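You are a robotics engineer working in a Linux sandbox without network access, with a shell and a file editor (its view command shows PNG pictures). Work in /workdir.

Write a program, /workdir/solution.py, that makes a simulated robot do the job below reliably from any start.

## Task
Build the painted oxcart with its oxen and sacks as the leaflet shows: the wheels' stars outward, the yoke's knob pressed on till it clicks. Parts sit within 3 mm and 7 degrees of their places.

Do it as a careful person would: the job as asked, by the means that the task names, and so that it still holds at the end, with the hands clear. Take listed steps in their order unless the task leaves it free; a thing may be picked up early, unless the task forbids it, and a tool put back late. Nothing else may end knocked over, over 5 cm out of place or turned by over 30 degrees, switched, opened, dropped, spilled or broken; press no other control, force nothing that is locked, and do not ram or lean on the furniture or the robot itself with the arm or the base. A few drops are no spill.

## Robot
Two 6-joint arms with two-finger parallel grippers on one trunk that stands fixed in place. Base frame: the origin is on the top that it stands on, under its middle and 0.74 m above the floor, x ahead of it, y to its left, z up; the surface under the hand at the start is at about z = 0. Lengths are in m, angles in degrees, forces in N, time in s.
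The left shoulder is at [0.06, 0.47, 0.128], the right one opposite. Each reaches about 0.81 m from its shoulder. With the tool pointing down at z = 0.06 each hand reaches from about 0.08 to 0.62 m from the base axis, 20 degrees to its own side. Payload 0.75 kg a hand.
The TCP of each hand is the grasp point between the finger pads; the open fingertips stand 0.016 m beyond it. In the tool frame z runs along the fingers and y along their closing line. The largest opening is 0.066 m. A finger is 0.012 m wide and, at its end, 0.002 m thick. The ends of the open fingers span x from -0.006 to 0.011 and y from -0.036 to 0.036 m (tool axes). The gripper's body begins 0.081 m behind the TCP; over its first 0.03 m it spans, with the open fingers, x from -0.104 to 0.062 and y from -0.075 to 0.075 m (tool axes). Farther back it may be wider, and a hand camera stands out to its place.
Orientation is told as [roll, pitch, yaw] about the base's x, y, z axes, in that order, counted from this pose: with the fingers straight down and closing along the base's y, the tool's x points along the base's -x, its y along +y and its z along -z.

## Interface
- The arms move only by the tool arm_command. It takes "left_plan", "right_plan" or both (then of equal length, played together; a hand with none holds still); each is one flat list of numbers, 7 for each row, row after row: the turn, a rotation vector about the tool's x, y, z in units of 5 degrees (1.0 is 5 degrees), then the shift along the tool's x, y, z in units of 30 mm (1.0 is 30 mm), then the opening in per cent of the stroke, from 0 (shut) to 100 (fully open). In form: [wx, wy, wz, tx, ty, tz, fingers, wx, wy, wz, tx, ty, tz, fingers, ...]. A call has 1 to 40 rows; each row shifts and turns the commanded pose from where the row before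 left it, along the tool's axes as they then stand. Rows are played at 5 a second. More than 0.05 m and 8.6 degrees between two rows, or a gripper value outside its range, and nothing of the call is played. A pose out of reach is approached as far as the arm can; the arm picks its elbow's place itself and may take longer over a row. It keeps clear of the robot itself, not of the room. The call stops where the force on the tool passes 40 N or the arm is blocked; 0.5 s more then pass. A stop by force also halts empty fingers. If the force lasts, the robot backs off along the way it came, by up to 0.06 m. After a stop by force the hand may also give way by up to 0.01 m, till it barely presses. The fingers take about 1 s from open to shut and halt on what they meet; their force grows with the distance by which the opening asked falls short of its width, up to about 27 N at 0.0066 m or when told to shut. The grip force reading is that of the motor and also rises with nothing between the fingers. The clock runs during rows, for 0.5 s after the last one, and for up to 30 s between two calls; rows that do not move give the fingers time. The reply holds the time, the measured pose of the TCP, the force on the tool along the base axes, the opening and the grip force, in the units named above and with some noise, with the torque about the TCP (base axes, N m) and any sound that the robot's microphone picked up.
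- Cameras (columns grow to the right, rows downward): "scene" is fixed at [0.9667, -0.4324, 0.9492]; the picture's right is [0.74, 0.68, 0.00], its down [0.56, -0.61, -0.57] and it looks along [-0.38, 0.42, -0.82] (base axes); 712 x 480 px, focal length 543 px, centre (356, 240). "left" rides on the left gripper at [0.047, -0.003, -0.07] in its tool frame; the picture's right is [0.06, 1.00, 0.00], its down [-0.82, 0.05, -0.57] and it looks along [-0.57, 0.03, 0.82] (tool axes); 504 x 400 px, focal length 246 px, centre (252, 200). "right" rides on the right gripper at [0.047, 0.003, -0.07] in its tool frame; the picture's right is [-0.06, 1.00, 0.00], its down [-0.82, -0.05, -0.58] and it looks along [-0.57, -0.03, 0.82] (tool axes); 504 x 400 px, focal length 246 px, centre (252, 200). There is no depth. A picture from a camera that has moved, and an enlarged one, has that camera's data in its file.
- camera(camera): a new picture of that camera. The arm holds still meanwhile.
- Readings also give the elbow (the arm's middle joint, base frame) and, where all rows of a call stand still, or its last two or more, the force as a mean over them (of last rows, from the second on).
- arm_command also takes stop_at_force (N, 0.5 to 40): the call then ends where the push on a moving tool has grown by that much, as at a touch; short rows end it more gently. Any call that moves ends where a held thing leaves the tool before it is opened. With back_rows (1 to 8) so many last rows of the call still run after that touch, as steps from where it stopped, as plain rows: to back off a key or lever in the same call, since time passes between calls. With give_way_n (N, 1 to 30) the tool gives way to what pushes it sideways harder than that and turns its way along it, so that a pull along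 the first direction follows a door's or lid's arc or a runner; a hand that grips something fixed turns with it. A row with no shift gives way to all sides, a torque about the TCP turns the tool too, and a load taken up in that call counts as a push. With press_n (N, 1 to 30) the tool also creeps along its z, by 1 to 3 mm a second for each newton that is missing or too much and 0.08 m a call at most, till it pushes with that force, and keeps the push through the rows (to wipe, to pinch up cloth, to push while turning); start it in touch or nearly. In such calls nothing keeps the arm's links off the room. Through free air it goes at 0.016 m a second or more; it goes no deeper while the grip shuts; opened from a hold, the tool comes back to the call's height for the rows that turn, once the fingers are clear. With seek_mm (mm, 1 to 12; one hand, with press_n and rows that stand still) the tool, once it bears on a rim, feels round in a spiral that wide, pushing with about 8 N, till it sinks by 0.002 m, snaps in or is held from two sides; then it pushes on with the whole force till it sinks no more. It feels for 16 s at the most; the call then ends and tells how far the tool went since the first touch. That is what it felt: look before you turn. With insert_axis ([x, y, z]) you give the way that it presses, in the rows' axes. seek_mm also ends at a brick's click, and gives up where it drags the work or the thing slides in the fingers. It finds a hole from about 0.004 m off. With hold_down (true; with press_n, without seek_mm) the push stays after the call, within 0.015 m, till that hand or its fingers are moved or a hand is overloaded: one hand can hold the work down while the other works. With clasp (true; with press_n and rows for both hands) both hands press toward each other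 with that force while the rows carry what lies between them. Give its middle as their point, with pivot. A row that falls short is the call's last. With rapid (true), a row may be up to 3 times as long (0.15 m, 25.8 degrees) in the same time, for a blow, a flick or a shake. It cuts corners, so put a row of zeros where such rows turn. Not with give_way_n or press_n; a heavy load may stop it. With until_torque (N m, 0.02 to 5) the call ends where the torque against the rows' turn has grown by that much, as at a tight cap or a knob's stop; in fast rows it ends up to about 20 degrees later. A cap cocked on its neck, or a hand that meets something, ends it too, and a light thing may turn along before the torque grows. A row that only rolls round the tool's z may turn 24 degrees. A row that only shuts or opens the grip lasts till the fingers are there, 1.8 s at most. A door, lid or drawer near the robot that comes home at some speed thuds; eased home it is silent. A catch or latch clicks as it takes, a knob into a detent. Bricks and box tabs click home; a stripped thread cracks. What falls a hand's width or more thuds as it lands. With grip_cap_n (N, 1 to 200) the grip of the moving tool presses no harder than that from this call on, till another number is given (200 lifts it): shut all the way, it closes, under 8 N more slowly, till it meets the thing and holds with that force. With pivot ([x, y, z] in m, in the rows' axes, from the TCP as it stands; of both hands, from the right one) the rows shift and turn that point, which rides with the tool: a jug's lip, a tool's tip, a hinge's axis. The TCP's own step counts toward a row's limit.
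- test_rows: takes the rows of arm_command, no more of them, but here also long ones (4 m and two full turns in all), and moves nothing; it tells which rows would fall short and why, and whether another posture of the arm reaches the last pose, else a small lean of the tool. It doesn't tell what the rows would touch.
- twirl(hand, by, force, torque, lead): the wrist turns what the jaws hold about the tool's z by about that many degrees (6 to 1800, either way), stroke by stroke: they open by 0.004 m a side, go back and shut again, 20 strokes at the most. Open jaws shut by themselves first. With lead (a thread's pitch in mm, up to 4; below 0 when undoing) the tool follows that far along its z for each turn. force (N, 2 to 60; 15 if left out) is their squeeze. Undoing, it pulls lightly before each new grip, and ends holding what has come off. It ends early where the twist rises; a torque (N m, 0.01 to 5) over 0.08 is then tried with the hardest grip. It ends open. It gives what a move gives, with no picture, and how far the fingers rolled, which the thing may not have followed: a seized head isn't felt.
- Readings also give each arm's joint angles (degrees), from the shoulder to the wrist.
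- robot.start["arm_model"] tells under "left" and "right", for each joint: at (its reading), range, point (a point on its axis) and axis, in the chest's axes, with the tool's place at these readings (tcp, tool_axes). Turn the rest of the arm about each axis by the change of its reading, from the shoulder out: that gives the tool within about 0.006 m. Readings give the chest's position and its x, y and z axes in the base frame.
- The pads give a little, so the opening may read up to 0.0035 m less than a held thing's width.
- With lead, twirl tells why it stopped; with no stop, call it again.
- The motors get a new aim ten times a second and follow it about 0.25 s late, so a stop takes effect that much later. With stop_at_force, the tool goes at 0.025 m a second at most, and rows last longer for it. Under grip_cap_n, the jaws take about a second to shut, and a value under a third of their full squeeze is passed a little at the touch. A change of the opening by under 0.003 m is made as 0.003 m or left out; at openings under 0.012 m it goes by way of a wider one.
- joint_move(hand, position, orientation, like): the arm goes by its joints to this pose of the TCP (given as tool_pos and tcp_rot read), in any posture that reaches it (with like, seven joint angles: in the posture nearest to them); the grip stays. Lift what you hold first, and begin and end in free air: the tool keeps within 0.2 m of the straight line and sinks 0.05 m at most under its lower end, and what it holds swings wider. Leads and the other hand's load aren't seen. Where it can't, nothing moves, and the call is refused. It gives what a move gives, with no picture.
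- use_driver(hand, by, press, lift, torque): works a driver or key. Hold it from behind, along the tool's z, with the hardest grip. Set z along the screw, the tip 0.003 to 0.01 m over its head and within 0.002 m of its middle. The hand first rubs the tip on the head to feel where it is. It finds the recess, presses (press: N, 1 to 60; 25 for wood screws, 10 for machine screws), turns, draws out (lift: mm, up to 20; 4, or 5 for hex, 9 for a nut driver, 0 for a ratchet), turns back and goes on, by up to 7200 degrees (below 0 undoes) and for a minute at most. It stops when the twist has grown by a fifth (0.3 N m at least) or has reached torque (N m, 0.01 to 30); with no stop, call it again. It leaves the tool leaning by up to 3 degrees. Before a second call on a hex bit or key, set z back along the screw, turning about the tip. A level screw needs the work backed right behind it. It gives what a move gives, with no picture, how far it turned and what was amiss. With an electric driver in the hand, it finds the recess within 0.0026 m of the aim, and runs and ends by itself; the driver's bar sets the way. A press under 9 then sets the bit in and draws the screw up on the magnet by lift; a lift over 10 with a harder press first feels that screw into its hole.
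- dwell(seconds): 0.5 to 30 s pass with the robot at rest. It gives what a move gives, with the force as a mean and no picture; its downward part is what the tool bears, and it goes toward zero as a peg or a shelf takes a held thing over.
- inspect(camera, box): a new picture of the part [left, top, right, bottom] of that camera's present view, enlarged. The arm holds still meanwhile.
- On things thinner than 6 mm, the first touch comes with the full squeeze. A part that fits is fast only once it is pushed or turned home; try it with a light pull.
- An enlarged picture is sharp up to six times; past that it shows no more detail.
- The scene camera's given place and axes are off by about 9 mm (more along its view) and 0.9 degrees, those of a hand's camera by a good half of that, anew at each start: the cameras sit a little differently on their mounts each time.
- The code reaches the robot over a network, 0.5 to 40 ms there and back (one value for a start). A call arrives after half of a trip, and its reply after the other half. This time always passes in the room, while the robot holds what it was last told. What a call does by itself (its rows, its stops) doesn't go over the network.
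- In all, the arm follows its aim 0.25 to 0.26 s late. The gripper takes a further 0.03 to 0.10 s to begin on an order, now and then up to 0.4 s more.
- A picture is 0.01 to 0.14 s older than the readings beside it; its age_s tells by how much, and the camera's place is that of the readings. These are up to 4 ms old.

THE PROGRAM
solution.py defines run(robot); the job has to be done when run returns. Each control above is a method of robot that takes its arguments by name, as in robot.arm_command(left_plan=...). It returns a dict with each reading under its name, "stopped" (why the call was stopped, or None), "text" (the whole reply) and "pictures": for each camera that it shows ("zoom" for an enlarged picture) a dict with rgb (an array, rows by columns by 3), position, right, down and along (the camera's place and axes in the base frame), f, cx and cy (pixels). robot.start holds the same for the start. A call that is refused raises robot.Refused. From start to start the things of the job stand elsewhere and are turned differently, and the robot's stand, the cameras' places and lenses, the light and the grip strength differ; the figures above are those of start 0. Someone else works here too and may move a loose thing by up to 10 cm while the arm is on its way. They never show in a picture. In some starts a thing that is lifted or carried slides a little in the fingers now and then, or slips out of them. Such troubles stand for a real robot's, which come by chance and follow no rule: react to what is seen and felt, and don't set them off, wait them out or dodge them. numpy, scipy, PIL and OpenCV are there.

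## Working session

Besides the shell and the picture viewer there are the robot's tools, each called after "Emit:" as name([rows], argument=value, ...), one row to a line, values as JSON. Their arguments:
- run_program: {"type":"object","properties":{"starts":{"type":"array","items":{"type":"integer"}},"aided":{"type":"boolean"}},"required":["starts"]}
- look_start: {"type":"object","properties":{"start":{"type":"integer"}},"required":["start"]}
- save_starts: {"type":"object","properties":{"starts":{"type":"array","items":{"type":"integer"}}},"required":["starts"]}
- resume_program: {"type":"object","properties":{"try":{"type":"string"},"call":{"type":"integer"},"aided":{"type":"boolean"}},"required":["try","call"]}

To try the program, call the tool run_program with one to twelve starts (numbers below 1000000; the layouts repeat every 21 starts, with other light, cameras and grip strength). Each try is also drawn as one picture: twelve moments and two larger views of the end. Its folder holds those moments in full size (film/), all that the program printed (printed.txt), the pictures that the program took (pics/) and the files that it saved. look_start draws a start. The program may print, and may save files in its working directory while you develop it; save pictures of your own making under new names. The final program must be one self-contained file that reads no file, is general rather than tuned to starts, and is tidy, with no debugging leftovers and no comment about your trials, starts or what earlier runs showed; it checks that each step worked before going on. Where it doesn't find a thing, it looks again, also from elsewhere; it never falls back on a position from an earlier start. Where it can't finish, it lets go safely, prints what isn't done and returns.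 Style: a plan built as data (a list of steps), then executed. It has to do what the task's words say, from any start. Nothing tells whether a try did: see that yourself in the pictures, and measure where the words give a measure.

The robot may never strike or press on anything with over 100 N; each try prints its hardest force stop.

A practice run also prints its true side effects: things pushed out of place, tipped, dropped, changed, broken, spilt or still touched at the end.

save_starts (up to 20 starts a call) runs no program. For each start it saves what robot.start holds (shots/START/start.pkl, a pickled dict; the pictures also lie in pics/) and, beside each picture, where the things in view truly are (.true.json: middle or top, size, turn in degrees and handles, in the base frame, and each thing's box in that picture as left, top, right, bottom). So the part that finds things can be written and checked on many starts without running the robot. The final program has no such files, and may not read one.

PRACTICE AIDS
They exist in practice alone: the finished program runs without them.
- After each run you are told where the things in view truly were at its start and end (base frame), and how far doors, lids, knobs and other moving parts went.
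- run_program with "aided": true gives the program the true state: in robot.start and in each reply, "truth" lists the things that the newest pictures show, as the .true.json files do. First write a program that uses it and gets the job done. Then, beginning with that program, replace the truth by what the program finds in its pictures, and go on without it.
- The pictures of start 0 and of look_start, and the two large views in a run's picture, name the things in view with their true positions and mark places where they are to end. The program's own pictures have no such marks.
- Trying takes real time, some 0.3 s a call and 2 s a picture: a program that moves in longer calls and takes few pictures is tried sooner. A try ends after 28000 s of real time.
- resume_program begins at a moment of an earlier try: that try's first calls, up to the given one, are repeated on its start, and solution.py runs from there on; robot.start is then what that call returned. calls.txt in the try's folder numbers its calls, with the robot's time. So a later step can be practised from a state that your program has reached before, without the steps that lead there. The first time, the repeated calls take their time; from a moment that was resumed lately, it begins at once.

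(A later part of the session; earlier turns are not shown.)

```bash
cd /workdir && cat src/h_shop.py
```

```text
# ---------------------------------------------------------------- what stands where

ON_TABLE = spread(0.01, 0.01, 10, 30, 30, 0.01)
FREE = spread(4, 4, 6, 5, 5, 2)
SNUG = ("linchpin", "stake", "side", "gate", "yoke")
LOOSE_KINDS = ("white ox", "black ox", "yoke", "sack", "sack", "linchpin", "linchpin", "knob")


class Workshop:
    """The arms, the cameras and a model of the things on the table, kept true by looking."""

    def __init__(self, robot):
        self.robot, shots = robot, robot.start["pictures"]
        self.arms = {hand: Arm(robot, hand) for hand in SIDE}
        self.scene = Frame(camera_pose(shots["scene"]))
        self.views = {hand: Picture(shots[hand], arm.eye) for hand, arm in self.arms.items()}
        self.views["scene"] = Picture(shots["scene"], self.scene)
        self.bed, self.leaflet, self.floors, self.things, self.lost = Body("bed"), Body("leaflet"), [], [], []
        self.homes, self.false_finds = {}, []

    def around(self, *without):
        return [body for body in self.things if body not in without]

    def in_sight(self, *without):
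        return self.around(*without) + [body for arm in self.arms.values() for body in arm.bodies]

    def loose_parts(self):
        return [body for body in self.things if KINDS[body.kind].holds and body.carrier is None]

    def other(self, arm):
        return self.arms[OTHER[arm.hand]]

    def shoot(self, camera, centre=None, radius=None):
        """A new picture: the whole view, or enlarged round a point."""
        view = self.views[camera]
        if centre is None:
            return Picture(self.robot.camera(camera=camera)["pictures"][camera], view.eye)
        pixel, depth = view.project(centre)
        half = view.size / 2 * np.clip(2 * radius * view.f / max(depth, 0.02) / view.size[1], 1 / 6, 0.9)
        pixel = np.clip(pixel, half + 0.01, view.size - half - 0.01)
        reply = self.robot.inspect(camera=camera, box=np.r_[pixel - half, pixel + half].tolist())
        return Picture(reply["pictures"]["zoom"], view.eye)

    # -- getting about

    def go(self, arm, q, gain):
        arm.follow(route(arm, q, self.around(arm.held) + self.other(arm).bodies), gain)
        distance, angle = gap_between(arm.tool.pose, arm.tool_at(q))
        if distance > 0.012 or angle > 3 * DEG: note("! journey miss", distance / MM, angle / DEG, (arm.q - q) / DEG, arm.bias / DEG)  # dev
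        if distance > 0.025 or angle > 6 * DEG:
            arm.start_afresh()
            raise Trouble(f"the {arm.hand} arm didn't get where it was sent")

    def travel(self, arm, tool):
        if not self.other(arm).held:
            self.park(self.other(arm))
        self.go(arm, arm.path_through([tool])[0], 0.3)

    def park(self, *arms):
        for arm in arms:
            rest = np.array([15 * SIDE[arm.hand], -25, 5, 0, 105, 0]) * DEG
            if norm(arm.q - rest) > 10 * DEG:
                self.go(arm, rest, 0)

    # -- finding

    def spot(self, body, camera, whole, spots=None):
        """Look closely where the body may be; returns how sure the best find is, and its pose."""
        others, best = self.in_sight(body), (0.0, None)
        for place in spots or likely_spots(whole, body, others, 5):
            pictures = [self.shoot(name, place, 1.6 * body.shape.radius) for name in dict.fromkeys((camera, "scene"))]
            quality, found = identify(pictures, body, place, others, self.floors)
            quality *= (0.6 if camera == "scene" else 0.8) ** sum(
                kind == body.kind and norm(place - middle) < 0.015 + body.shape.radius / 2 for kind, middle in self.false_finds)
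            best = max(best, (quality, found), key=lambda find: find[0])
            if best[0] > 0.55:
                break
        note("spot", body.kind, camera, round(best[0], 2))  # dev
        return best

    def find_fixture(self, body, whole, near):
        spots = [spot for spot in likely_spots(whole, body, self.in_sight(body), 4) if norm(spot - near) < 0.25]
        quality, place = self.spot(body, "scene", whole, [near, *spots])
        if quality < 0.1:
            raise Trouble(f"the {body.kind} isn't to be seen")
        body.pose = flat_pose(*place[:2, 3], 0, yaw_of(place))
        self.things = self.around(body) + [body]
        fit([(whole, body)], {body: ON_TABLE}, self.in_sight(), (20, 12, 8, 5))
        return body

    def survey(self):
        """Find the bed, the trays and all parts, and set the scene camera right by them."""
        self.things, self.floors, self.lost, whole = [], [], [], self.shoot("scene")
        camera = {self.scene: spread(0.7, 0.7, 0.7, 10, 10, 10)}
        centre = self.find_fixture(self.bed, whole, np.r_[TABLE.mean(0), 0.05]).pose[:3, 3]
        fit([(whole, self.bed)], {self.bed: ON_TABLE, **camera}, self.in_sight(), (15, 10, 6, 4))
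        full = [self.find_fixture(Body(f"full {hand} tray"), whole, centre + [0, 0.3 * side, 0.05]) for hand, side in SIDE.items()]
        fit(self.sights([whole], self.things), {**dict.fromkeys(self.things, ON_TABLE), **camera}, self.in_sight(), (15, 10, 6, 4))
        trays = [Body(hand + " tray", tray.pose) for hand, tray in zip(SIDE, full)]
        racked = [Body(kind, place, tray) for side, tray in zip(SIDE.values(), trays) for kind, place in racked_parts(-side)]
        self.floors, self.things = [self.bed, *trays], [self.bed, *trays, *racked]
        floors = dict.fromkeys(self.floors, ON_TABLE)
        sights = self.sights([self.shoot("scene", body.middle, 0.8 * body.shape.radius) for body in self.floors], self.things)
        fit(sights, {**floors, **camera}, self.in_sight(), (12, 8, 5, 3, 2, 1))
        for part in racked:
            part.ride_on(None)
        self.find_fixture(self.leaflet, whole, centre + [-0.33, 0, 0.135])
        self.homes = {body: body.pose for body in (*self.floors, self.leaflet)}

    def regain(self, part, place):
        part.pose = place
        self.lost.remove(part)
        self.things.append(part)

    def seek_lost(self, camera):
        whole, found = self.shoot(camera), []
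        for part in list(self.lost):
            quality, place = self.spot(part, camera, whole)
            if quality > (0.22 if camera == "scene" else 0.33):
                self.regain(part, place)
                found.append(part)
        for part in sorted(found, key=lambda part: part.middle[1]):
            self.confirm(part)

    def confirm(self, part, *guesses):
        """Check a find from a second side; it may turn out to lie otherwise, or not to be there."""
        for arm in sorted(self.arms.values(), key=lambda arm: norm(arm.shoulder - part.middle)):
            if not arm.held and self.view(arm, part.middle, 0.17 + part.shape.radius):
                break
        else:
            return
        self.look(arm)
        pictures, tries = [self.shoot(camera, part.middle, 1.6 * part.shape.radius) for camera in (arm.hand, "scene")], []
        for place in (part.pose, *guesses, identify(pictures, part, part.middle, self.in_sight(part), self.floors)[1]):
            if place is not None:
                part.pose = place
                result = fit(self.sights(pictures, [part]), {part: FREE}, self.in_sight(), (6, 4, 2.5, 1.5))
                tries.append((result.merit(part), result.share([part], arm.eye), part.pose))
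        note("confirmed", part.kind, np.array([t[:2] for t in tries]).ravel())  # dev
        part.pose = max(tries, key=lambda t: t[0])[2]
        if max(t[1] for t in tries) < (0.5 if part.kind in ("linchpin", "knob") else 0.22):
            self.lose(part)

    def search(self):
        """Look for the lost parts in the seats they were at, from above, and with the hands' cameras all over the table."""
        self.follow_fixtures()
        for part, step in itertools.product(list(self.lost), PLAN):
            last, seat = part.pose, self.bed.pose @ step.place
            if part in self.lost and part.kind == step.kind and gap_between(last, seat)[0] < step.depth + 0.012:
                self.regain(part, seat)
                self.confirm(part, last)
        if self.lost:
            self.park(*self.arms.values())
            self.seek_lost("scene")
        for (x, y), arm in itertools.product(((0.45, 0.36), (0.48, 0.14), (0.6, 0.34), (0.45, 0.52), (0.34, 0.12)), self.arms.values()):
            if self.lost and not arm.held and self.view(arm, np.array([x, y * SIDE[arm.hand], 0.02]), 0.3):
                self.look(arm)
                self.seek_lost(arm.hand)

    def lose(self, part):
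        note("! lost", part.kind)  # dev
        for arm in self.arms.values():
            arm.held = None if arm.held is part else arm.held
        part.ride_on(None)
        self.things.remove(part)
        self.lost.append(part)
        self.false_finds.append((part.kind, part.middle))

    def missing(self, part, picture):
        """Whether a picture that should show the part doesn't."""
        trial = Body(part.kind, part.pose)
        agreeing, expected = fit([(picture, trial)], {trial: FREE}, self.in_sight(part), (4, 2)).count([trial])
        return agreeing < (0.3 * expected - 3 if part.carrier is None else 0.2 * expected - 6)

    def follow_fixtures(self):
        """Find the bed, the trays and the leaflet anew; returns a picture of each."""
        pictures = [self.overview(body) for body in self.homes]
        for body, picture in zip(self.homes, pictures):
            if not self.track(body, picture):
                self.park(*self.arms.values())
                if not self.track(body, self.overview(body)):
                    self.track(self.find_fixture(body, self.shoot("scene"), body.middle), self.overview(body))
        return pictures

    def review(self):
        """Check that everything still stands where it is thought to, and look for what doesn't."""
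        pictures, count = self.follow_fixtures(), len(self.lost)
        for part in [body for body in self.things if KINDS[body.kind].holds and body.carrier in (None, self.bed)]:
            showing = [picture for picture in pictures if picture.shows(picture.project(part.middle)[0], 20)]
            if all(self.missing(part, picture) for picture in showing):
                if self.missing(part, self.shoot("scene", part.middle, 1.3 * part.shape.radius)):
                    self.lose(part)
        if len(self.lost) > count:
            self.search()

    # -- measuring

    @staticmethod
    def sights(pictures, bodies):
        return [(picture, body) for picture in pictures for body in bodies if picture.may_show(body)]

    def mount_camera(self, arm):
        """Measure how the hand's camera sits by the fingers' outlines."""
        sights = []
        for opening in (0.014, 0.036, STROKE):
            arm.grip(opening)
            picture = self.shoot(arm.hand)
            sights += [(picture, Body(finger.kind, finger.local, arm.tool)) for finger in arm.fingers]
        given, tries = arm.eye.local, []
        for ahead in (0, -10 * MM, 10 * MM):
            arm.eye.local = given @ pose(ahead * EZ)
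            result = fit(sights, {arm.eye: spread(0.4, 0.4, 0.4, 8, 8, 8)}, [], (8, 6, 4, 3, 2, 1, 0.6))
            tries.append((result.share([finger for _, finger in sights]), arm.eye.local))
        arm.eye.local = max(tries, key=lambda t: t[0])[1]
        note("mount", arm.hand, max(t[0] for t in tries), arm.eye.local[:3, 3] / MM)  # dev

    def overview(self, floor):
        return self.shoot("scene", floor.middle, 0.75 * floor.shape.radius)

    def track(self, floor, picture):
        """Follow the bed, a tray or the leaflet if it has slid a little; returns whether it was seen."""
        believed, tries = floor.pose, []
        for reaches in ((3, 2, 1), (12, 8, 5, 3, 2, 1), (28, 20, 12, 8, 5, 3, 2, 1)):
            floor.pose = believed
            tries.append((fit([(picture, floor)], {floor: ON_TABLE}, self.in_sight(), reaches).share([floor]), floor.pose))
            if tries[-1][0] > (0.85 if floor is self.leaflet else 0.7):
                break
        share, floor.pose = max(tries, key=lambda t: t[0])
        if len(tries) > 1: note("track", floor.kind, np.array([t[0] for t in tries]), twist_between(believed, floor.pose)[2:5] / TWIST_UNITS[2:5])  # dev
        return share > 0.42

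    def look(self, arm, part=None, doubt=FREE):
        """Measure the tool, the bed and a part together, from the hand's camera and the scene camera."""
        floor = min(self.floors, key=lambda body: norm(body.middle - carry(arm.eye.pose, 0.1 * EZ)))
        pictures = [self.overview(floor), self.shoot(arm.hand)]
        if part:
            cameras = ("scene", arm.hand) if part.shape.radius < 0.04 else ("scene",)
            pictures += [self.shoot(camera, part.middle, part.shape.radius + 0.012) for camera in cameras]
        if not self.track(floor, pictures[0]):
            raise Trouble(f"the {floor.kind} has been moved")
        loose = {arm.tool: arm.expect(), **dict.fromkeys(self.floors, spread(0.01, 0.01, 0.3, 1, 1, 0.01))}
        marks = [body for body in self.around(part) if body in self.floors or body.carrier is self.bed and body.kind in SNUG]
        if np.trace(loose[arm.tool][:3, :3]) > (2.5 * DEG) ** 2:
            self.get_bearings(arm, pictures[1], loose[arm.tool])
        reach = max(4, 2.5 * np.sqrt(np.diag(loose[arm.tool]) @ [0.02, 0.02, 0.02, 1, 1, 1]) / MM)
        sights = self.sights(pictures, marks) + self.sights(pictures[::2], arm.fingers)
        if part:
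            sights, loose[part], before = sights + self.sights(pictures, [part]), doubt, part.local
        result = fit(sights, loose, self.in_sight(), [r for r in (14, 9, 6, 4, 2.5, 1.5, 0.8) if r <= reach])
        if part:
            slipped = part is arm.held and np.dot(mismatch(part.kind, before, part.local), (1, 0.02)) > 1.5 * MM
            if slipped or min(result.credit(part, eye) for eye in (arm.eye, self.scene)) < 0.7:
                self.catch_up(arm, part, pictures, Frame(before, part.carrier).pose)
                result = fit(sights, loose, self.in_sight(), (1.5, 0.8))
            part.local = nearest_twin(part.kind, part.local, before)
        show(self, arm, pictures, marks, [part] if part else [], result)  # dev
        if result.share(marks + [part], arm.eye) > 0.3:
            arm.learn(result.covariance[arm.tool])
        arm.tool.pose = arm.tool_at(arm.q)
        return result

    def catch_up(self, arm, part, pictures, before):
        """Choose between a part that has stayed, one that was followed, and one that has turned or slid farther."""
        pivot = arm.tool.pose @ pose(PINCH) if part is arm.held else pose(part.middle, rot(EX * np.pi / 2))
        changes = [pose(rotation=rot(EY * angle * DEG)) for angle in (0, 12, -12, 26, -26, 45, -45, 70, -70, 180)]
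        changes += [pose(8 * MM * s * axis) for s in BOTH for axis in (EX, EZ)]
        tries = []
        for part.pose in [before, part.pose] + [pivot @ change @ inv(pivot) @ before for change in changes]:
            reaches = (7, 4, 2.5, 1.5) if len(tries) > 1 else (1.5, 1.5)
            result = fit(self.sights(pictures, [part]), {part: spread(6, 6, 6, 5, 5, 5)}, self.in_sight(), reaches)
            head_start = (0.15 * result.count([part])[0] + 10 - min(result.merit(part), 0)) * max(1 - len(tries) / 2, 0)
            tries.append((result.merit(part) + head_start, part.pose))
        note("catch up", np.array([t[0] for t in tries]).round())  # dev
        part.pose = max(tries, key=lambda t: t[0])[1]

    def get_bearings(self, arm, picture, doubt):
        """Bring a tool that may be degrees off roughly in line with its camera's picture."""
        believed, axes, tries = arm.tool.pose, arm.eye.pose[:3, :2], []
        marks = [body for body in self.things if body.kind != "leaflet"]
        for turn in itertools.product((0, -4, 4), repeat=2):
            arm.tool.pose = nudged(believed, np.r_[axes @ turn * DEG, 0, 0, 0])
            result = fit(self.sights([picture], marks), {arm.tool: doubt}, self.in_sight(), (20, 14, 9, 6, 3))
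            tries.append((result.share(marks), arm.tool.pose))
            if tries[-1][0] > 0.55:
                break
        note("bearings", np.array([t[0] for t in tries]))  # dev
        arm.tool.pose = max(tries, key=lambda t: t[0])[1]

    def view(self, arm, point, distance=0.2, choice=0):
        """Carry the hand's camera to where it sees the point; choice 0 is the easiest place and 1 the hardest."""
        tools = viewpoints(arm, point, distance, self.things)
        if len(tools):
            self.park(self.other(arm))
            arm.opening = STROKE
            self.travel(arm, tools[int(choice * (len(tools) - 1))])
        return len(tools) > 0

    def calibrate(self, arm):
        """Learn the arm's errors from looks at its tray and at the bed."""
        tray = next(body for body in self.floors if body.kind.startswith(arm.hand))
        deck = carry(self.bed.pose, np.array([AXLE_X, 0, DECK_TOP]) * MM)
        racks = carry(tray.pose, [0.05, -0.03 * SIDE[arm.hand], 0.06])
        stops = ((racks, 0.24, 0), (deck, 0.2, 0), (racks, 0.2, 0.3), (deck, 0.16, 0.3), (deck, 0.16, 0.6))
        for number, (point, distance, choice) in enumerate(stops):
            seen = self.view(arm, point, distance, choice)
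            if number == 0:
                self.mount_camera(arm)
            if seen:
                try:
                    self.look(arm)
                except Trouble:
                    self.review()

    def prepare(self):
        for arm in self.arms.values():
            arm.glide(shifted(arm.tool.pose, EZ * max(0.0, 0.31 - arm.tool.pose[2, 3])), 0.03, 0)
            self.park(arm)
        self.survey()
        for arm in self.arms.values():
            self.calibrate(arm)
        self.review()
        self.lost += [Body(kind, pose()) for kind in LOOSE_KINDS]
        self.search()
```

```bash
cd /workdir && cat src/j_work.py
```

```text
# ---------------------------------------------------------------- carrying out a move

IN_HAND = spread(3, 3, 3, 2, 2, 2)


def offset_from(shop, step, part):
    """How far the part still has to go along the step's way, how far it is beside that, and its angle."""
    goal, way = shop.bed.pose @ step.place, shop.bed.pose[:3, :3] @ step.way
    left = (goal[:3, 3] - part.pose[:3, 3]) @ way
    return left, norm(part.pose[:3, 3] + way * left - goal[:3, 3]), mismatch(part.kind, goal, part.pose)[1]


def on_its_way(shop, step, part):
    """Whether the part is lined up with a deep seat, or already in it."""
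    left, aside, angle = offset_from(shop, step, part)
    return step.depth > 8 * MM and left < step.depth + step.lead + 5 * MM and aside < 5 * MM and angle < 15 * DEG


def perched(shop, step, part):
    """Whether the part stands on its seat, if not yet home."""
    left, aside, angle = offset_from(shop, step, part)
    return abs(left) < 6 * MM and aside < 3.5 * MM and angle < 25 * DEG


class Handling:
    """One arm at work on one part."""

    def __init__(self, shop, move):
        self.shop, self.move, self.arm, self.part, self.step = shop, move, move.arm, move.part, move.step

    def watch(self, doubt):
        """Measure the part together with the tool and the bed."""
        if self.shop.look(self.arm, self.part, doubt).credit(self.part) < 0.3:
            if self.part is not self.arm.held or not self.arm.holds_something():
                self.shop.lose(self.part)
                raise Trouble(f"the {self.part.kind} isn't where it should be")

    def withdraw(self, by):
        start = self.arm.tool.pose
        for share in (0.2, 0.5, 1):
            self.arm.glide(shifted(start, by * share), 5 * MM)

    def close_on(self):
        """Bring the open jaws round the part, correcting by looks on the way, and shut them."""
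        arm, part, pick = self.arm, self.part, self.move.pick
        grip = self.move.grip if part.carrier else inv(part.pose) @ pick.tool
        arm.opening = pick.opening
        self.shop.travel(arm, shifted(part.pose @ grip, pick.way_out * STAND_OFF))
        for share in (0.7, 0.4, 0.15, 0):
            if share in (0.7, 0.15):
                self.watch(FREE)
                distance, angle = gap_between(part.pose @ grip, pick.tool)
                if distance > 0.015 or angle > 15 * DEG:
                    raise Trouble(f"the {part.kind} lies otherwise than it seemed")
            arm.glide(shifted(part.pose @ grip, pick.way_out * STAND_OFF * share), 6 * MM)
            arm.way_out = pick.way_out * STAND_OFF * (1 - share)
        arm.settle(part.pose @ grip)
        miss = carry(inv(arm.tool.pose) @ part.pose @ grip, PINCH) - PINCH
        arm.grip(0)
        note("grasp miss", miss / MM, "width", arm.width / MM, self.move.width / MM)  # dev
        if not arm.holds_something() or abs(arm.width - self.move.width - 2 * MM) > 10 * MM:
            arm.grip(pick.opening)
            raise Trouble(f"the jaws didn't get hold of the {part.kind}")
        arm.held, part.carrier, part.local = part, arm.tool, shifted(inv(self.move.grip), miss * [1, 0, 1])

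    def take(self):
        arm, part = self.arm, self.part
        self.close_on()
        if not (self.step and on_its_way(self.shop, self.step, part)):
            skin, heights = carry(part.pose, part.shape.skin(4 * MM)), LIFT + np.arange(4) * 0.015
            room = clearance(skin + np.multiply.outer(heights, EZ)[:, None], self.shop.around(part), 5 * MM).min(1)
            self.withdraw(EZ * heights[room.argmax()])
        arm.way_out = None
        self.watch(FREE)
        note("in hand", twist_between(inv(self.move.grip), part.local) / TWIST_UNITS)  # dev

    def hand_over(self):
        arm, put = self.arm, self.move.put
        self.shop.travel(arm, put.tool)
        arm.settle(put.tool, 3 * MM)
        taking = Handling(self.shop, self.move.receiver)
        taking.close_on()
        arm.held = taking.arm.way_out = None
        arm.grip(put.opening)
        self.withdraw(put.way_out * STAND_OFF)
        self.shop.park(arm)
        taking.watch(FREE)


class Fitting(Handling):
    """Sets a held part in its place."""

    def __init__(self, shop, move):
        super().__init__(shop, move)
        self.goal = Frame(inv(shop.bed.pose) @ move.put.tool @ inv(move.grip), shop.bed)

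    @property
    def way(self):
        return self.shop.bed.pose[:3, :3] @ self.step.way

    def aim(self, back, aside=0.0):
        """The tool pose that holds the part this far before its place."""
        tool = shifted(self.goal.pose, aside - self.way * back) @ inv(self.part.local)
        if self.arm.joints(tool)[1] > LONGEST_SPAN + 4 * MM:
            raise Trouble(f"the {self.part.kind} can't be set in from this grip")
        return tool

    def to_go(self):
        return (self.goal.pose[:3, 3] - self.part.pose[:3, 3]) @ self.way

    def off_line(self):
        return self.part.pose[:3, 3] + self.way * self.to_go() - self.goal.pose[:3, 3]

    def tilt(self):
        return twist_between(self.goal.pose, self.part.pose)[:3]

    def feed(self, until, snag, aside):
        """Go in by steps till the part is that near or goes no further; line it up well before where it may snag."""
        stalls, pauses = 0, 3
        for _ in range(40):
            left = self.to_go()
            if left < until + 0.5 * MM or stalls >= (3 if left > 2.5 * MM else 2):
                return
            stride = np.clip(min(abs(left - snag), left) / 2, 2 * MM, 12 * MM if left > snag else 8 * MM)
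            pause = pauses > 0 and MM < left - snag < 5 * MM and norm(self.off_line() - aside) > 0.8 * MM
            back = left - 0.4 * MM if pause else max(left - stride, until - 0.3 * MM) - 1.5 * MM * stalls
            self.arm.glide(self.aim(back, aside * (left > snag - 3 * MM)), 3 * MM, 0.5 * (back > self.step.depth))
            self.arm.way_out = self.way * min(self.to_go() - self.step.depth - self.step.lead, 0)
            stalls, pauses = stalls + 1 if left - self.to_go() < 0.5 * MM and not pause else 0, pauses - pause
            note("  feed", self.to_go() / MM, self.off_line() / MM, self.tilt() / DEG)  # dev

    def insert(self):
        """Feed the part in; where it catches, draw it back and try again a little to one side."""
        arm, part, depth = self.arm, self.part, self.step.depth
        across, (aside, drift), snag = np.linalg.svd(self.way[None])[2][1:], np.zeros((2, 3)), depth
        self.feed(depth + 7 * MM, snag, aside)
        self.watch(IN_HAND)
        for attempt in range(1, 13):
            for until in [depth - 7 * MM] * int(self.to_go() > depth - 5 * MM > 0.025) + [0]:
                self.feed(until, snag, aside)
                self.watch(IN_HAND)
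                dip = np.cross(self.way, self.tilt())
                skew = norm(dip) * part.shape.radius * (depth > 0.03)
                beside = part.kind in SNUG and depth > 0 and norm(self.off_line()) > 5 * MM
                caught = beside or self.to_go() + skew > max(depth - 3.5 * MM, 3 * MM)
                if caught:
                    break
            note("try", attempt, self.to_go() / MM, self.off_line() / MM, self.tilt() / DEG, "in hand", twist_between(inv(self.move.grip), self.part.local) / TWIST_UNITS)  # dev
            if not caught and self.is_home(attempt):
                return
            aside = 0.4 * MM * (attempt - 1) ** 0.5 * np.array([np.cos(2.4 * attempt), np.sin(2.4 * attempt)]) @ across
            if caught and part.kind in ("side", "gate") and norm(dip) > 1.5 * DEG:
                drift = drift + 1.1 * MM * unit(dip)
            aside, snag = aside + drift * caught, depth if caught or depth < 8 * MM or attempt % 3 == 0 else self.to_go()
            back = snag + 6 * MM + skew * caught
            arm.glide(shifted(arm.tool.pose, self.way * (self.to_go() - back)), 3 * MM, 0)
            arm.glide(self.aim(back, aside), 3 * MM, 0.4 * (back > depth))
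        raise Trouble(f"the {part.kind} doesn't go in")

    def is_home(self, attempt):
        """Whether the part may be let go; one that is well in an upright seat drops the last bit by itself."""
        if not self.step.depth:
            return self.step.name == "a free place" or norm(self.off_line()) < (0.8 + 0.2 * attempt) * MM
        if self.part.kind in OXEN:
            return norm(self.off_line()) < (1.4 + 0.2 * attempt) * MM
        if self.part.kind == "wheel":
            return self.to_go() < (0.7 + 0.2 * attempt) * MM
        return self.to_go() < min((2 + 2 * attempt) * MM, max(8 * MM, 0.35 * self.step.depth))

    def set_in(self):
        arm, part, step, put = self.arm, self.part, self.step, self.move.put
        if not on_its_way(self.shop, step, part) or norm(self.tilt()) > 20 * DEG:
            self.shop.travel(arm, self.aim(step.depth + step.lead))
            self.watch(IN_HAND)
            arm.settle(self.aim(step.depth + step.lead), 2 * MM, 2)
        self.insert()
        arm.relax()
        part.ride_on(None)
        if part.kind in OXEN + SNUG and step.depth:
            part.pose = nearest_twin(part.kind, self.shop.bed.pose @ step.place, part.pose)
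        arm.held, arm.way_out = None, put.way_out * STAND_OFF
        arm.grip(put.opening)
        self.withdraw(arm.way_out)
        arm.way_out = None
        self.watch(IN_HAND)
        note("left at", twist_between(nearest_twin(part.kind, step.place, self.goal.local), inv(self.shop.bed.pose) @ part.pose) / TWIST_UNITS)  # dev


class Pressing(Handling):
    """Presses a part home with a flat of the fingers."""

    def flat(self):
        return (self.arm.tool.pose @ self.move.grip)[:3, 3]

    def off_top(self):
        return self.flat() - carry(self.part.pose, EZ * self.part.shape.points[:, 2].max())

    def aim(self, height):
        """The tool pose that has the flat this high over the part."""
        tool = self.move.pick.tool
        return shifted(tool, self.flat() - self.off_top() + EZ * height - (tool @ self.move.grip)[:3, 3])

    def touch(self):
        arm = self.arm
        arm.opening = self.move.pick.opening
        self.shop.travel(arm, self.aim(LIFT))
        arm.way_out = LIFT * EZ
        for height in np.array([20, 12, 6, 3, 1]) * MM:
            if height in (20 * MM, 6 * MM):
                self.watch(IN_HAND / 25)
            arm.glide(self.aim(min(height, self.off_top()[2] - 0.3 * MM)), 3 * MM, 0.5 * (height > 2 * MM))
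            note("  touch", self.off_top() / MM)  # dev

    def press(self):
        """Bear down harder and harder till it clicks. A part that is pushed askew jams, so steer against any drift."""
        arm = self.arm
        self.touch()
        start = self.flat()
        for stroke in range(36):
            if arm.clicked or norm(self.off_top()) > 12 * MM:
                break
            start = self.flat() if arm.force[2] < 9 else start
            rocking = max(stroke - 18, 0) * 0.12 * MM * rot(EZ * 0.8 * stroke)[0]
            steering = (start + rocking - self.flat()) * [1, 1, 0] * 40 * np.clip(arm.force[2] - 8, 0, 25)
            arm.bear(steering - EZ * np.clip(33 - arm.force[2], -3, 3), self.flat())
            note("  press", self.off_top() / MM, arm.force)  # dev
        note("! pressed", stroke, arm.clicked, self.off_top() / MM, arm.force)  # dev
        arm.relax()
        self.withdraw(arm.way_out)
        arm.way_out = None
```

```bash
cd /workdir && cat src/k_run.py src/x_dev.py
```

```text
# ---------------------------------------------------------------- working through the plan

class Builder:
    TRIES = 30

    def __init__(self, robot):
        self.shop = Workshop(robot)
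        self.planner, self.arms = Planner(self.shop), list(self.shop.arms.values())
        self.placed, self.pushes, self.troubled = {}, Counter(), False

    def open_steps(self):
        return [step for step in PLAN if step.name not in self.placed or self.placed[step.name].carrier is not self.shop.bed]

    def sits(self, step, part):
        left, aside, angle = offset_from(self.shop, step, part)
        if part.kind == "knob":
            return perched(self.shop, step, part) and any(arm.clicked for arm in self.arms)
        return abs(left) < 2.6 * MM and aside < (1.9 if part.kind == "sack" else 3) * MM and angle < 6.5 * DEG

    def tick_off(self, step):
        """Count the step as done if a part of its kind sits in its place."""
        for part in self.shop.loose_parts():
            if part.kind == step.kind and self.sits(step, part):
                part.ride_on(self.shop.bed)
                part.local = step.place if part.kind in SNUG else part.local
                self.placed = {name: other for name, other in self.placed.items() if other is not part}
                self.placed[step.name], self.planner.tried = part, []
                return True
        return False

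    def slide(self, body, trouble):
        """Slide the body with the shut fingertips if that lessens the trouble, following it in the pictures."""
        push = self.planner.next_push(body, trouble) if self.pushes[body, len(self.placed)] < 5 else None
        if push is None:
            return False
        self.pushes[body, len(self.placed)] += 1
        shop, arm, stance, way, limit = self.shop, push.arm, push.stance, unit(push.by), trouble() + 2
        note("! push", body.kind, arm.hand, push.point / MM, push.by / MM, push.cost, stance.tool[:3, 2], stance.tool[:3, 1])  # dev
        arm.opening, touch = 0.0, Frame(inv(body.pose) @ stance.tool, body)
        shop.travel(arm, shifted(stance.tool, stance.way_out * STAND_OFF))
        shop.look(arm)
        start, goal, asked = touch.pose, carry(body.pose, push.point) + push.by, 0.0
        for share in (0.5, 0.2, 0):
            arm.glide(shifted(start, stance.way_out * STAND_OFF * share))
        arm.way_out, left = stance.way_out * STAND_OFF - way * 0.015, norm(push.by)
        while left > 2 * MM and asked < norm(push.by) - left + 0.05 and (body is shop.bed or trouble() < limit):
            asked += min(0.01, left / 2 + MM)
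            arm.glide(shifted(start, way * asked), 4 * MM, 0)
            if not shop.track(body, shop.overview(body)):
                raise Trouble(f"the {body.kind} can't be followed")
            left = (goal - carry(body.pose, push.point)) @ way
            note("  push", asked / MM, (arm.tool.pose[:3, 3] - start[:3, 3]) / MM, left / MM, twist_between(shop.homes[body], body.pose)[2:5] / TWIST_UNITS[2:5])  # dev
        self.back_out(arm)
        return True

    def leaflet_shift(self):
        """How far the leaflet's foot and middle are from where they stood."""
        leaflet, spots = self.shop.leaflet, [0 * EX, -0.125 * EX]
        return carry(leaflet.pose, spots) - carry(self.shop.homes[leaflet], spots)

    def leaflet_too_far_back(self):
        return 2500 * max(-self.leaflet_shift()[:, 0].min() - 0.033, 0)

    def make_room(self):
        """Ease the leaflet back and out from under the arms, and draw the bed within easy reach."""
        bed, leaflet = self.shop.bed, self.shop.leaflet

        def leaflet_in_the_way():
            aside = max(abs(leaflet.middle[1]) - 0.03, 0)
            return self.leaflet_too_far_back() + 90 * leaflet.pose[0, 3] + 70 * aside + 100 * leaflet.pose[1, 0] ** 2

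        def bed_out_of_reach():
            far = max(bed.pose[0, 3] - 0.4, 0)
            return 120 * far + 800 * far ** 2 + (400 + 12000 * far) * bed.pose[1, 3] ** 2 + 40 * bed.pose[1, 0] ** 2

        return (self.slide(leaflet, leaflet_in_the_way) or any(map(self.widen_lane, self.shop.floors[1:]))
                or self.slide(bed, bed_out_of_reach))

    def widen_lane(self, tray):
        """Ease a tray that hems the bed in a little outward, with all that lies on it."""
        def hemming():
            too_far = max(gap_between(self.shop.homes[tray], tray.pose)[0] - 0.035, 0)
            return 2000 * too_far + 150 * max(0.28 - abs(tray.pose[1, 3]), 0)

        load = [part for part in self.shop.loose_parts() if floor_height(part.middle, [tray])]
        for part in load:
            part.ride_on(tray)
        try:
            return self.slide(tray, hemming)
        finally:
            for part in load:
                part.ride_on(None)

    def bring_bed_nearer(self, awkwardness):
        """Slide the bed to where the work is less awkward; a loaded one less readily, as the sacks creep."""
        return awkwardness() > (6 if "front sack" in self.placed else 4) and self.slide(self.shop.bed, awkwardness)

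    def put_leaflet_back(self):
        return norm(self.leaflet_shift()).max() > 0.042 and self.slide(
            self.shop.leaflet, lambda: 500 * norm(self.leaflet_shift()).max() + self.leaflet_too_far_back())

    def back_out(self, arm):
        by, arm.way_out = arm.way_out, None
        if by is not None:
            arm.relax()
            arm.glide(shifted(arm.tool.pose, by), 5 * MM, 0)

    def recover(self):
        """Get the hands out of the work, and look for what has fallen from them."""
        for arm in self.arms:
            if arm.held and not arm.holds_something():
                self.shop.lose(arm.held)
            self.back_out(arm)
        if self.shop.lost:
            self.shop.search()
        self.shop.review()

    def carry_out(self, move, step=None):
        """Take the move's part, or give it up if it is in the hand."""
        if move.arm is None:
            raise Trouble("there is no way to move the part")
        note("STEP", "PUT" if move.arm.held else "GET", step and step.name, "HAND" if move.receiver else "" if move.step is step else "STOP " + move.part.kind, move.arm.hand[0].upper(), move.cost, "z", move.put.tool[:3, 2], "x", move.put.tool[:3, 0])  # dev
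        self.planner.tried.append((move.put if move.arm.held else move.pick).tool)
        for arm in self.arms:
            arm.clicked = False
        if not move.arm.held:
            Handling(self.shop, move).take()
        elif move.receiver:
            Handling(self.shop, move).hand_over()
        else:
            fitting = Fitting(self.shop, move)
            fitting.set_in()
            if move.step is step and not self.sits(step, move.part) and self.shop.view(move.arm, move.part.middle, 0.16):
                fitting.watch(IN_HAND)
        return True

    def press_home(self, knob):
        planner = self.planner
        if self.bring_bed_nearer(lambda: min(planner.next_press(knob).cost, 30)):
            return True
        move = planner.next_press(knob)
        if move.arm is None:
            raise Trouble("the knob is out of reach")
        note("STEP PRESS knob", move.arm.hand, move.cost, move.arm.joints(move.pick.tool)[1] * 1000, "z", move.pick.tool[:3, 2])  # dev
        planner.tried.append(move.pick.tool)
        Pressing(self.shop, move).press()
        return True

    def advance(self, step):
        """Do the next thing that the step needs; returns whether there was one."""
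        shop, planner, carrying = self.shop, self.planner, any(arm.held for arm in self.arms)
        if not carrying and self.open_steps()[:1] == [step]:
            shop.review()
            self.tick_off(step)
        if self.open_steps()[:1] != [step]:
            return False
        parts = planner.parts_for(self.open_steps())
        if not parts:
            raise Trouble(f"no {step.kind} is to be seen")
        dump(f"at{DEV['calls']}", shop, self)  # dev
        if not carrying and parts[0].kind == step.kind:
            if step.kind == "knob" and perched(shop, step, parts[0]):
                return self.press_home(parts[0])
            if not self.placed and self.make_room():
                return True
            if planner.easiest_put(step, parts[0]).cost > 12 and (clearing := planner.clear_lane()).arm:
                return self.carry_out(clearing, step)
            if self.bring_bed_nearer(lambda: planner.easiest_put(step, parts[0]).cost):
                return True
        return self.carry_out(planner.next_move(step, parts), step)

    def empty_hands(self):
        return any(self.carry_out(self.planner.set_aside(arm.held)) for arm in self.arms if arm.held)

    def stand_back(self):
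        self.shop.park(*self.arms)
        self.shop.review()

    def check_sacks(self):
        """Measure the sacks anew; one that has crept from its place counts as not done."""
        self.shop.review()
        for step in PLAN:
            sack = self.placed[step.name]
            if step.kind == "sack" and sack.carrier is self.shop.bed:
                arm = self.planner.nearer_arm(sack)
                if self.shop.view(arm, sack.middle, 0.16):
                    self.shop.look(arm, sack, spread(1, 1, 1, 5, 5, 0.5))
                    note("! sack", sack.local[:3, 3] / MM)  # dev
                if not self.sits(step, sack):
                    sack.ride_on(None)

    def keep_at(self, name, action, *arguments):
        """Repeat an action till it has nothing more to do, recovering from troubles; returns whether it got there."""
        for _ in range(self.TRIES):
            try:
                if self.troubled:
                    self.recover()
                self.troubled = False
                if not action(*arguments):
                    return True
            except (Trouble, self.shop.robot.Refused) as trouble:
                note("TROUBLE", trouble)  # dev
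                if DEV["tr"]: self.troubled = True; DEV["troubles"] = DEV.get("troubles", 0) + 1; assert DEV["troubles"] < 12; continue  # dev
                print(f"{name}: {trouble}")
                self.troubled = True
        return False

    def build(self):
        """Work through the plan; a step whose part has left its place is taken up again."""
        for _ in range(2 * len(PLAN)):
            if not self.open_steps():
                self.keep_at("last check", self.check_sacks)
                self.keep_at("last check", self.stand_back)
            steps = self.open_steps()
            if not steps or not self.keep_at(steps[0].name, self.advance, steps[0]):
                return


def run(robot):
    builder = Builder(robot)
    if builder.keep_at("looking round", builder.shop.prepare):
        builder.build()
        builder.keep_at("letting go", builder.empty_hands)
        if not builder.keep_at("leaflet", builder.put_leaflet_back):
            print("Not done: the leaflet isn't back in its place.")
        builder.keep_at("standing back", builder.stand_back)
    undone = [step.name for step in builder.open_steps()]
    print(f"Not done: {', '.join(undone)}." if undone else "The oxcart is built.")

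import pickle,sys,os
np.set_printoptions(precision=2,suppress=True,linewidth=200)
DEV=dict(n=0,calls=0,t=0.0,log=[],truth={},t0=time.time(),out=sys.stdout,tr=None)
def note(*a):
    print(f"[{DEV['calls']} {DEV['t']:.0f}]",*[round(float(v),2) if isinstance(v,(float,np.floating)) else v for v in a],file=DEV['out'],flush=True)
class Spy:
    def __init__(s,r):
        s.r=r;s.start=r.start;s.Refused=r.Refused;DEV['out']=open('out.txt','w');DEV['tr']=open('trace.txt','w')
    def __getattr__(s,k):
        def f(**a):
            r=getattr(s.r,k)(**a);DEV['calls']+=1;DEV['t']=r.get('t',DEV['t'])
            if 'heard' in r['text'] and k!='arm_command':note('HEARD',k,r.get('heard'))
            if r.get('truth'):DEV['truth']=r['truth']
            return r
        return f
    def __getstate__(s):return {}
    def __setstate__(s,d):pass
def trace(arm,r):
    h=arm.hand
    if DEV['tr']:print(DEV['calls'],h,arm.tool.pose[:3,3]/MM,arm.q/DEG,'w',r[h+'_width'],r[h+'_grip_force'],'F',r[h+'_wrist_force'],'b',arm.bias/DEG,r['stopped'] or '',r.get('sound',''),file=DEV['tr'],flush=True)
    odd=[l for l in r['text'].splitlines() if not l.startswith(('t:','left','right','chest','heard','truth'))]
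    if odd and odd!=DEV.get('odd'):DEV['odd']=odd;note('TEXT',str(odd)[:200])
    if r['stopped'] or r.get('sound') or 'heard' in r['text']:note('HEARD',r['stopped'],[l for l in r['text'].splitlines() if 'heard' in l])
def overlay(picture,show,bodies,k=1,g=0.8,count=500):
    im=(255*(picture.rgb/255.)**g).astype(np.uint8)
    if k!=1:im=cv2.resize(im,None,fx=k,fy=k,interpolation=cv2.INTER_CUBIC)
    for b in show:
        s=outline(picture,b,bodies,count) if picture.may_show(b) else None
        if s is None: continue
        u=((picture.project(s[0])[0]+.5)*k-.5).round().astype(int);im[u[:,1],u[:,0]]=(0,255,255)
    return im
def freeze(o,memo):
    """plain-data copy of the model"""
    if isinstance(o,Shape) or isinstance(o,Spy):return None
    if isinstance(o,tuple) and hasattr(o,'_fields'):return {'__nt':type(o).__name__,'v':[freeze(v,memo) for v in o]}
    if isinstance(o,(list,tuple,set)):return type(o)(freeze(v,memo) for v in o) if not isinstance(o,set) else {'__set':[freeze(v,memo) for v in o]}
    if isinstance(o,dict):return {'__d':[(freeze(k,memo),freeze(v,memo)) for k,v in o.items()]}
    if isinstance(o,np.ndarray) and o.dtype==np.uint8 and o.ndim==3:return {'__im':cv2.imencode('.jpg',o,[cv2.IMWRITE_JPEG_QUALITY,96,cv2.IMWRITE_JPEG_SAMPLING_FACTOR,cv2.IMWRITE_JPEG_SAMPLING_FACTOR_444])[1]} if id(o) not in memo.get('skip',()) else None
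    if type(o).__name__ in globals() and hasattr(o,'__dict__'):
        if id(o) not in memo:
            d=memo[id(o)]={'__c':type(o).__name__};d['v']={k:freeze(v,memo) for k,v in o.__dict__.items()}
        return memo[id(o)]
    return o
def thaw(o,memo):
    if isinstance(o,(list,tuple)):return type(o)(thaw(v,memo) for v in o)
    if not isinstance(o,dict):return o
    if '__nt' in o:return globals()[o['__nt']](*thaw(o['v'],memo))
    if '__set' in o:return set(thaw(o['__set'],memo))
    if '__d' in o:return {thaw(k,memo):thaw(v,memo) for k,v in o['__d']}
    if '__im' in o:return cv2.imdecode(o['__im'],1)
    if id(o) not in memo:
        x=memo[id(o)]=object.__new__(globals()[o['__c']]);x.__dict__.update({k:thaw(v,memo) for k,v in o['v'].items()})
        if isinstance(x,Body):x.shape=SHAPES[x.kind]
    return memo[id(o)]
def dump(name,shop,*more):
    if DEV['tr']:pickle.dump(freeze((shop,*more),{'skip':{id(v.rgb) for v in shop.views.values()}}),open(name+'.pkl','wb'))
def load(f):return thaw(pickle.load(open(f,'rb')),{})
def show(shop,arm,pictures,marks,parts,result):
    DEV['n']+=1
    note(f"look{DEV['n']}",arm.hand,'dtool',twist_between(arm.tool_at(arm.q),arm.tool.pose)/TWIST_UNITS,'share',result.share(marks,arm.eye),result.share(marks,shop.scene),*[f"{p.kind} {result.share([p],arm.eye):.2f}/{result.share([p],shop.scene):.2f}" for p in parts])
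    dump(f"look{DEV['n']:03d}",shop,arm,pictures,marks,parts,DEV['truth'])
def resumed(robot,f):
    robot=Spy(robot);shop,b=load(f);shop.robot=robot
    for a in shop.arms.values():a.robot=robot
    return shop,b
```

```bash
cd /workdir && cat src/f_arm.py
```

```text
# ---------------------------------------------------------------- one arm

STROKE = 0.066
PINCH, TIP = np.array([[4, 0, 12.5], [4, 0, 16]]) * MM
# Flats of the fingers to press with, each with its z facing out, and the opening that leaves a groove along it.
FLATS = ((pose(TIP), 7 * MM), (pose(np.array([-9, 0, -6]) * MM, rot(EY * -69 * DEG)), 0.0))
GRIPPER = (("finger -1", -1), ("finger 1", 1), ("palm", 0), ("lens", 0))


class Trouble(Exception):
    """Something didn't go as planned; the step is taken up again from a fresh look."""


class Arm:
    """Drives one soft arm, and learns from its pictures how far its readings are off."""

    STRAY = spread(0.3, 0.3, 0.3, 1.3, 1.3, 1.3)
    STIFFNESS = np.array([43, 265, 227, 78, 37, 10.4])
    DEAD_BAND = np.array([0.04, 0.1, 0.07, 0.12, 0.12, 0.2]) * DEG

    def __init__(self, robot, hand):
        self.robot, self.hand, start = robot, hand, robot.start
        self.q, reading = read_joints(start, hand), read_tool(start, hand)
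        self.shoulder = np.array(start["chest position"]) + [0.06, 0.47 * SIDE[hand], 0]
        self.tool = Frame(reading)
        self.eye = Frame(inv(reading) @ camera_pose(start["pictures"][hand]), self.tool)
        self.links = [Body("link"), Body("link")]
        self.bodies = [Body(kind, pose(), self.tool) for kind, _ in GRIPPER] + self.links
        self.fingers = self.bodies[:2]
        self.held, self.opening, self.clicked = None, STROKE, False
        # While the hand is among the things: the shift that gets it clear.
        self.way_out = None
        # Offsets of the six joints, of the arm's base, of the tool, and what strays from these near the last look.
        self.offsets, self.anchor = np.zeros(24), reading
        self.doubt = np.diag(np.r_[np.full(6, 2 * DEG) ** 2, np.diag(spread(0.3, 0.3, 0.3, 14, 14, 3)),
                                   np.diag(spread(0.5, 0.5, 0.5, 1.5, 1.5, 1.5)), np.diag(self.STRAY)])
        self.way = np.zeros(6)
        self.start_afresh()
        self.take(start)

    # -- where the tool truly is

    def nearness(self, tool):
        distance, angle = gap_between(tool, self.anchor)
        return np.exp(-distance / 0.25 - angle / 1.5)

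    def mounts(self, offsets):
        return nudged(pose(self.shoulder), offsets[6:12]), nudged(pose(), offsets[12:18])

    def tool_at(self, q, offsets=None):
        offsets = self.offsets if offsets is None else offsets
        base, tip = self.mounts(offsets)
        tool = base @ arm_frames((0, 0, 0), q + offsets[:6])[0] @ tip
        return nudged(tool, offsets[18:] * self.nearness(tool))

    def joints(self, tools):
        """Joint readings and spans that put the tool at these poses."""
        base, tip = self.mounts(self.offsets)
        q, span = joints_for(np.zeros(3), inv(base) @ tools @ inv(tip))
        return q - self.offsets[:6], span

    def expect(self):
        """Make ready for a look from here; returns the covariance of the tool's pose."""
        keep = np.r_[np.ones(18), np.full(6, min(self.nearness(self.tool.pose), 0.985))]
        self.offsets, self.doubt, self.anchor = self.offsets * keep, self.doubt * np.outer(keep, keep), self.tool.pose
        self.doubt[18:, 18:] += (1 - keep[-1] ** 2) * self.STRAY
        self.tool.pose = self.tool_at(self.q)
        slopes = self.slopes()
        return slopes @ self.doubt @ slopes.T

    def slopes(self):
        here = self.tool_at(self.q)
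        return np.array([twist_between(here, self.tool_at(self.q, self.offsets + 1e-4 * e)) for e in np.eye(24)]).T / 1e-4

    def learn(self, covariance):
        """Take in that a look has put the tool where it now stands."""
        slopes = self.slopes()
        expected = slopes @ self.doubt @ slopes.T
        gain = self.doubt @ slopes.T @ np.linalg.inv(expected)
        self.anchor = self.tool.pose
        for _ in range(3):
            self.offsets = self.offsets + gain @ twist_between(self.tool_at(self.q), self.tool.pose)
        self.doubt = self.doubt - gain @ (expected - covariance) @ gain.T

    def take(self, reply):
        rough = read_joints(reply, self.hand)
        miss = twist_between(arm_frames(self.shoulder, rough)[0], read_tool(reply, self.hand))
        scale = TWIST_UNITS * [0.05, 0.05, 0.05, 0.1, 0.1, 0.1]
        rate = jacobian(self.shoulder, rough) / scale[:, None]
        self.q = rough + np.linalg.solve(rate.T @ rate + np.eye(6) / (0.1 * DEG) ** 2, rate.T @ (miss / scale))
        self.width, self.tool.pose = reply[self.hand + "_width"], self.tool_at(self.q)
        self.force = np.array(reply[self.hand + "_wrist_force"])
        for s, finger in zip(BOTH, self.fingers):
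            finger.local = pose(EY * s * self.width / 2)
        _, axes, points = arm_frames(self.shoulder + self.offsets[9:12], self.q + self.offsets[:6])
        for link, a, b in zip(self.links, points[1:3], points[[2, 4]]):
            link.pose = pose(a, tool_rotation(axes[1], np.cross(b - a, axes[1])))

    # -- moving

    def lag(self, q, way):
        """How far weight and friction leave each joint from its command when it has moved this way."""
        load = gravity_torques(q)
        friction = [0.2, 0.45, 0.45, 0.2, 0.35, 0.33] + np.abs(load) * [0, 0.11, 0, 1.2, 0.3, 0]
        return (load * [0, 0.17, 0.05, 1.2, 0.7, 0] - way * friction) * DEG + self.bias + way * self.play

    def start_afresh(self):
        """Rows count from the robot's last command, which isn't told: work it out from where the free arm stands."""
        self.bias, self.play = np.zeros((2, 6))
        self.command = arm_frames(self.shoulder, self.q - self.lag(self.q, self.way))[0]

    def send(self, commands):
        rows = []
        for command in commands:
            for place in line(self.command, command, 0.045, 8 * DEG):
                move, self.command = inv(self.command) @ place, place
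                rows.append([*rotvec(move[:3, :3]) / (5 * DEG), *move[:3, 3] / 0.03, 100 * self.opening / STROKE])
        for first in range(0, len(rows), 40):
            reply = self.robot.arm_command(**{self.hand + "_plan": np.ravel(rows[first:first + 40]).round(6).tolist()})
            self.take(reply)
            self.clicked |= "click" in reply["text"] or "snap" in reply["text"]
            trace(self, reply)  # dev
            if reply["stopped"]:
                self.command, self.way = read_tool(reply, self.hand), 0 * self.way
                raise Trouble(f"the {self.hand} arm was stopped: {reply['stopped']}")

    def follow(self, path, gain=0.6):
        """Run through joint readings with commands that allow for the lag; gain is how much of the miss to learn."""
        way, slack, commands = self.way, self.q, []
        for q in path:
            way = np.where(np.abs(q - slack) > self.DEAD_BAND, np.sign(q - slack), way)
            slack = np.clip(slack, q - self.DEAD_BAND, q + self.DEAD_BAND)
            if not commands and (way != self.way)[1:3].any():
                commands.append(self.q - self.lag(self.q, 0.75 * way + 0.25 * self.way))
            commands.append(q - self.lag(q, way))
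        self.way = way
        self.send([arm_frames(self.shoulder, q)[0] for q in commands])
        miss = np.clip(self.q - path[-1], -DEG, DEG)
        gain = np.where((miss * way > 0.4 * DEG) & (self.STIFFNESS > 200), 0.6, gain)
        self.bias = np.clip(self.bias + 0.65 * gain * miss, -2.5 * DEG, 2.5 * DEG)
        self.play = np.clip(self.play + 0.35 * gain * miss * way, -0.6 * DEG, 0.6 * DEG)

    def path_through(self, tools):
        return self.joints(np.array([nudged(tool, -self.offsets[18:] * self.nearness(tool)) for tool in tools]))[0]

    def glide(self, target, step=0.008, gain=0.6):
        self.follow(self.path_through(line(self.tool.pose, target, step, 4 * DEG)), gain)

    def settle(self, target, within=1.0 * MM, tries=4):
        for _ in range(tries):
            if gap_between(self.tool.pose, target)[0] > within:
                self.glide(target)

    def bear(self, force, point):
        """Add to the force with which this point of the tool bears; the shoulder first has to overcome its friction."""
        command, lever = joints_for(self.shoulder, self.command)[0], point - self.tool.pose[:3, 3]
        torques = np.r_[np.cross(lever, force), force] @ jacobian(self.shoulder, self.q)
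        shares = [1, 1, 0.7, 1, 1, 1] if (command - self.q)[1] > 0.3 * DEG else [0, 1, 0, 0, 0, 0]
        self.send([arm_frames(self.shoulder, command + torques * shares / self.STIFFNESS)[0]])

    def relax(self):
        self.way = np.zeros(6)
        self.send([arm_frames(self.shoulder, self.q - self.lag(self.q, self.way))[0]])

    def grip(self, opening):
        self.opening = float(np.clip(opening, 0, STROKE))
        self.send([self.command])

    def holds_something(self):
        return self.opening == 0 and self.width > 2.2 * MM
```

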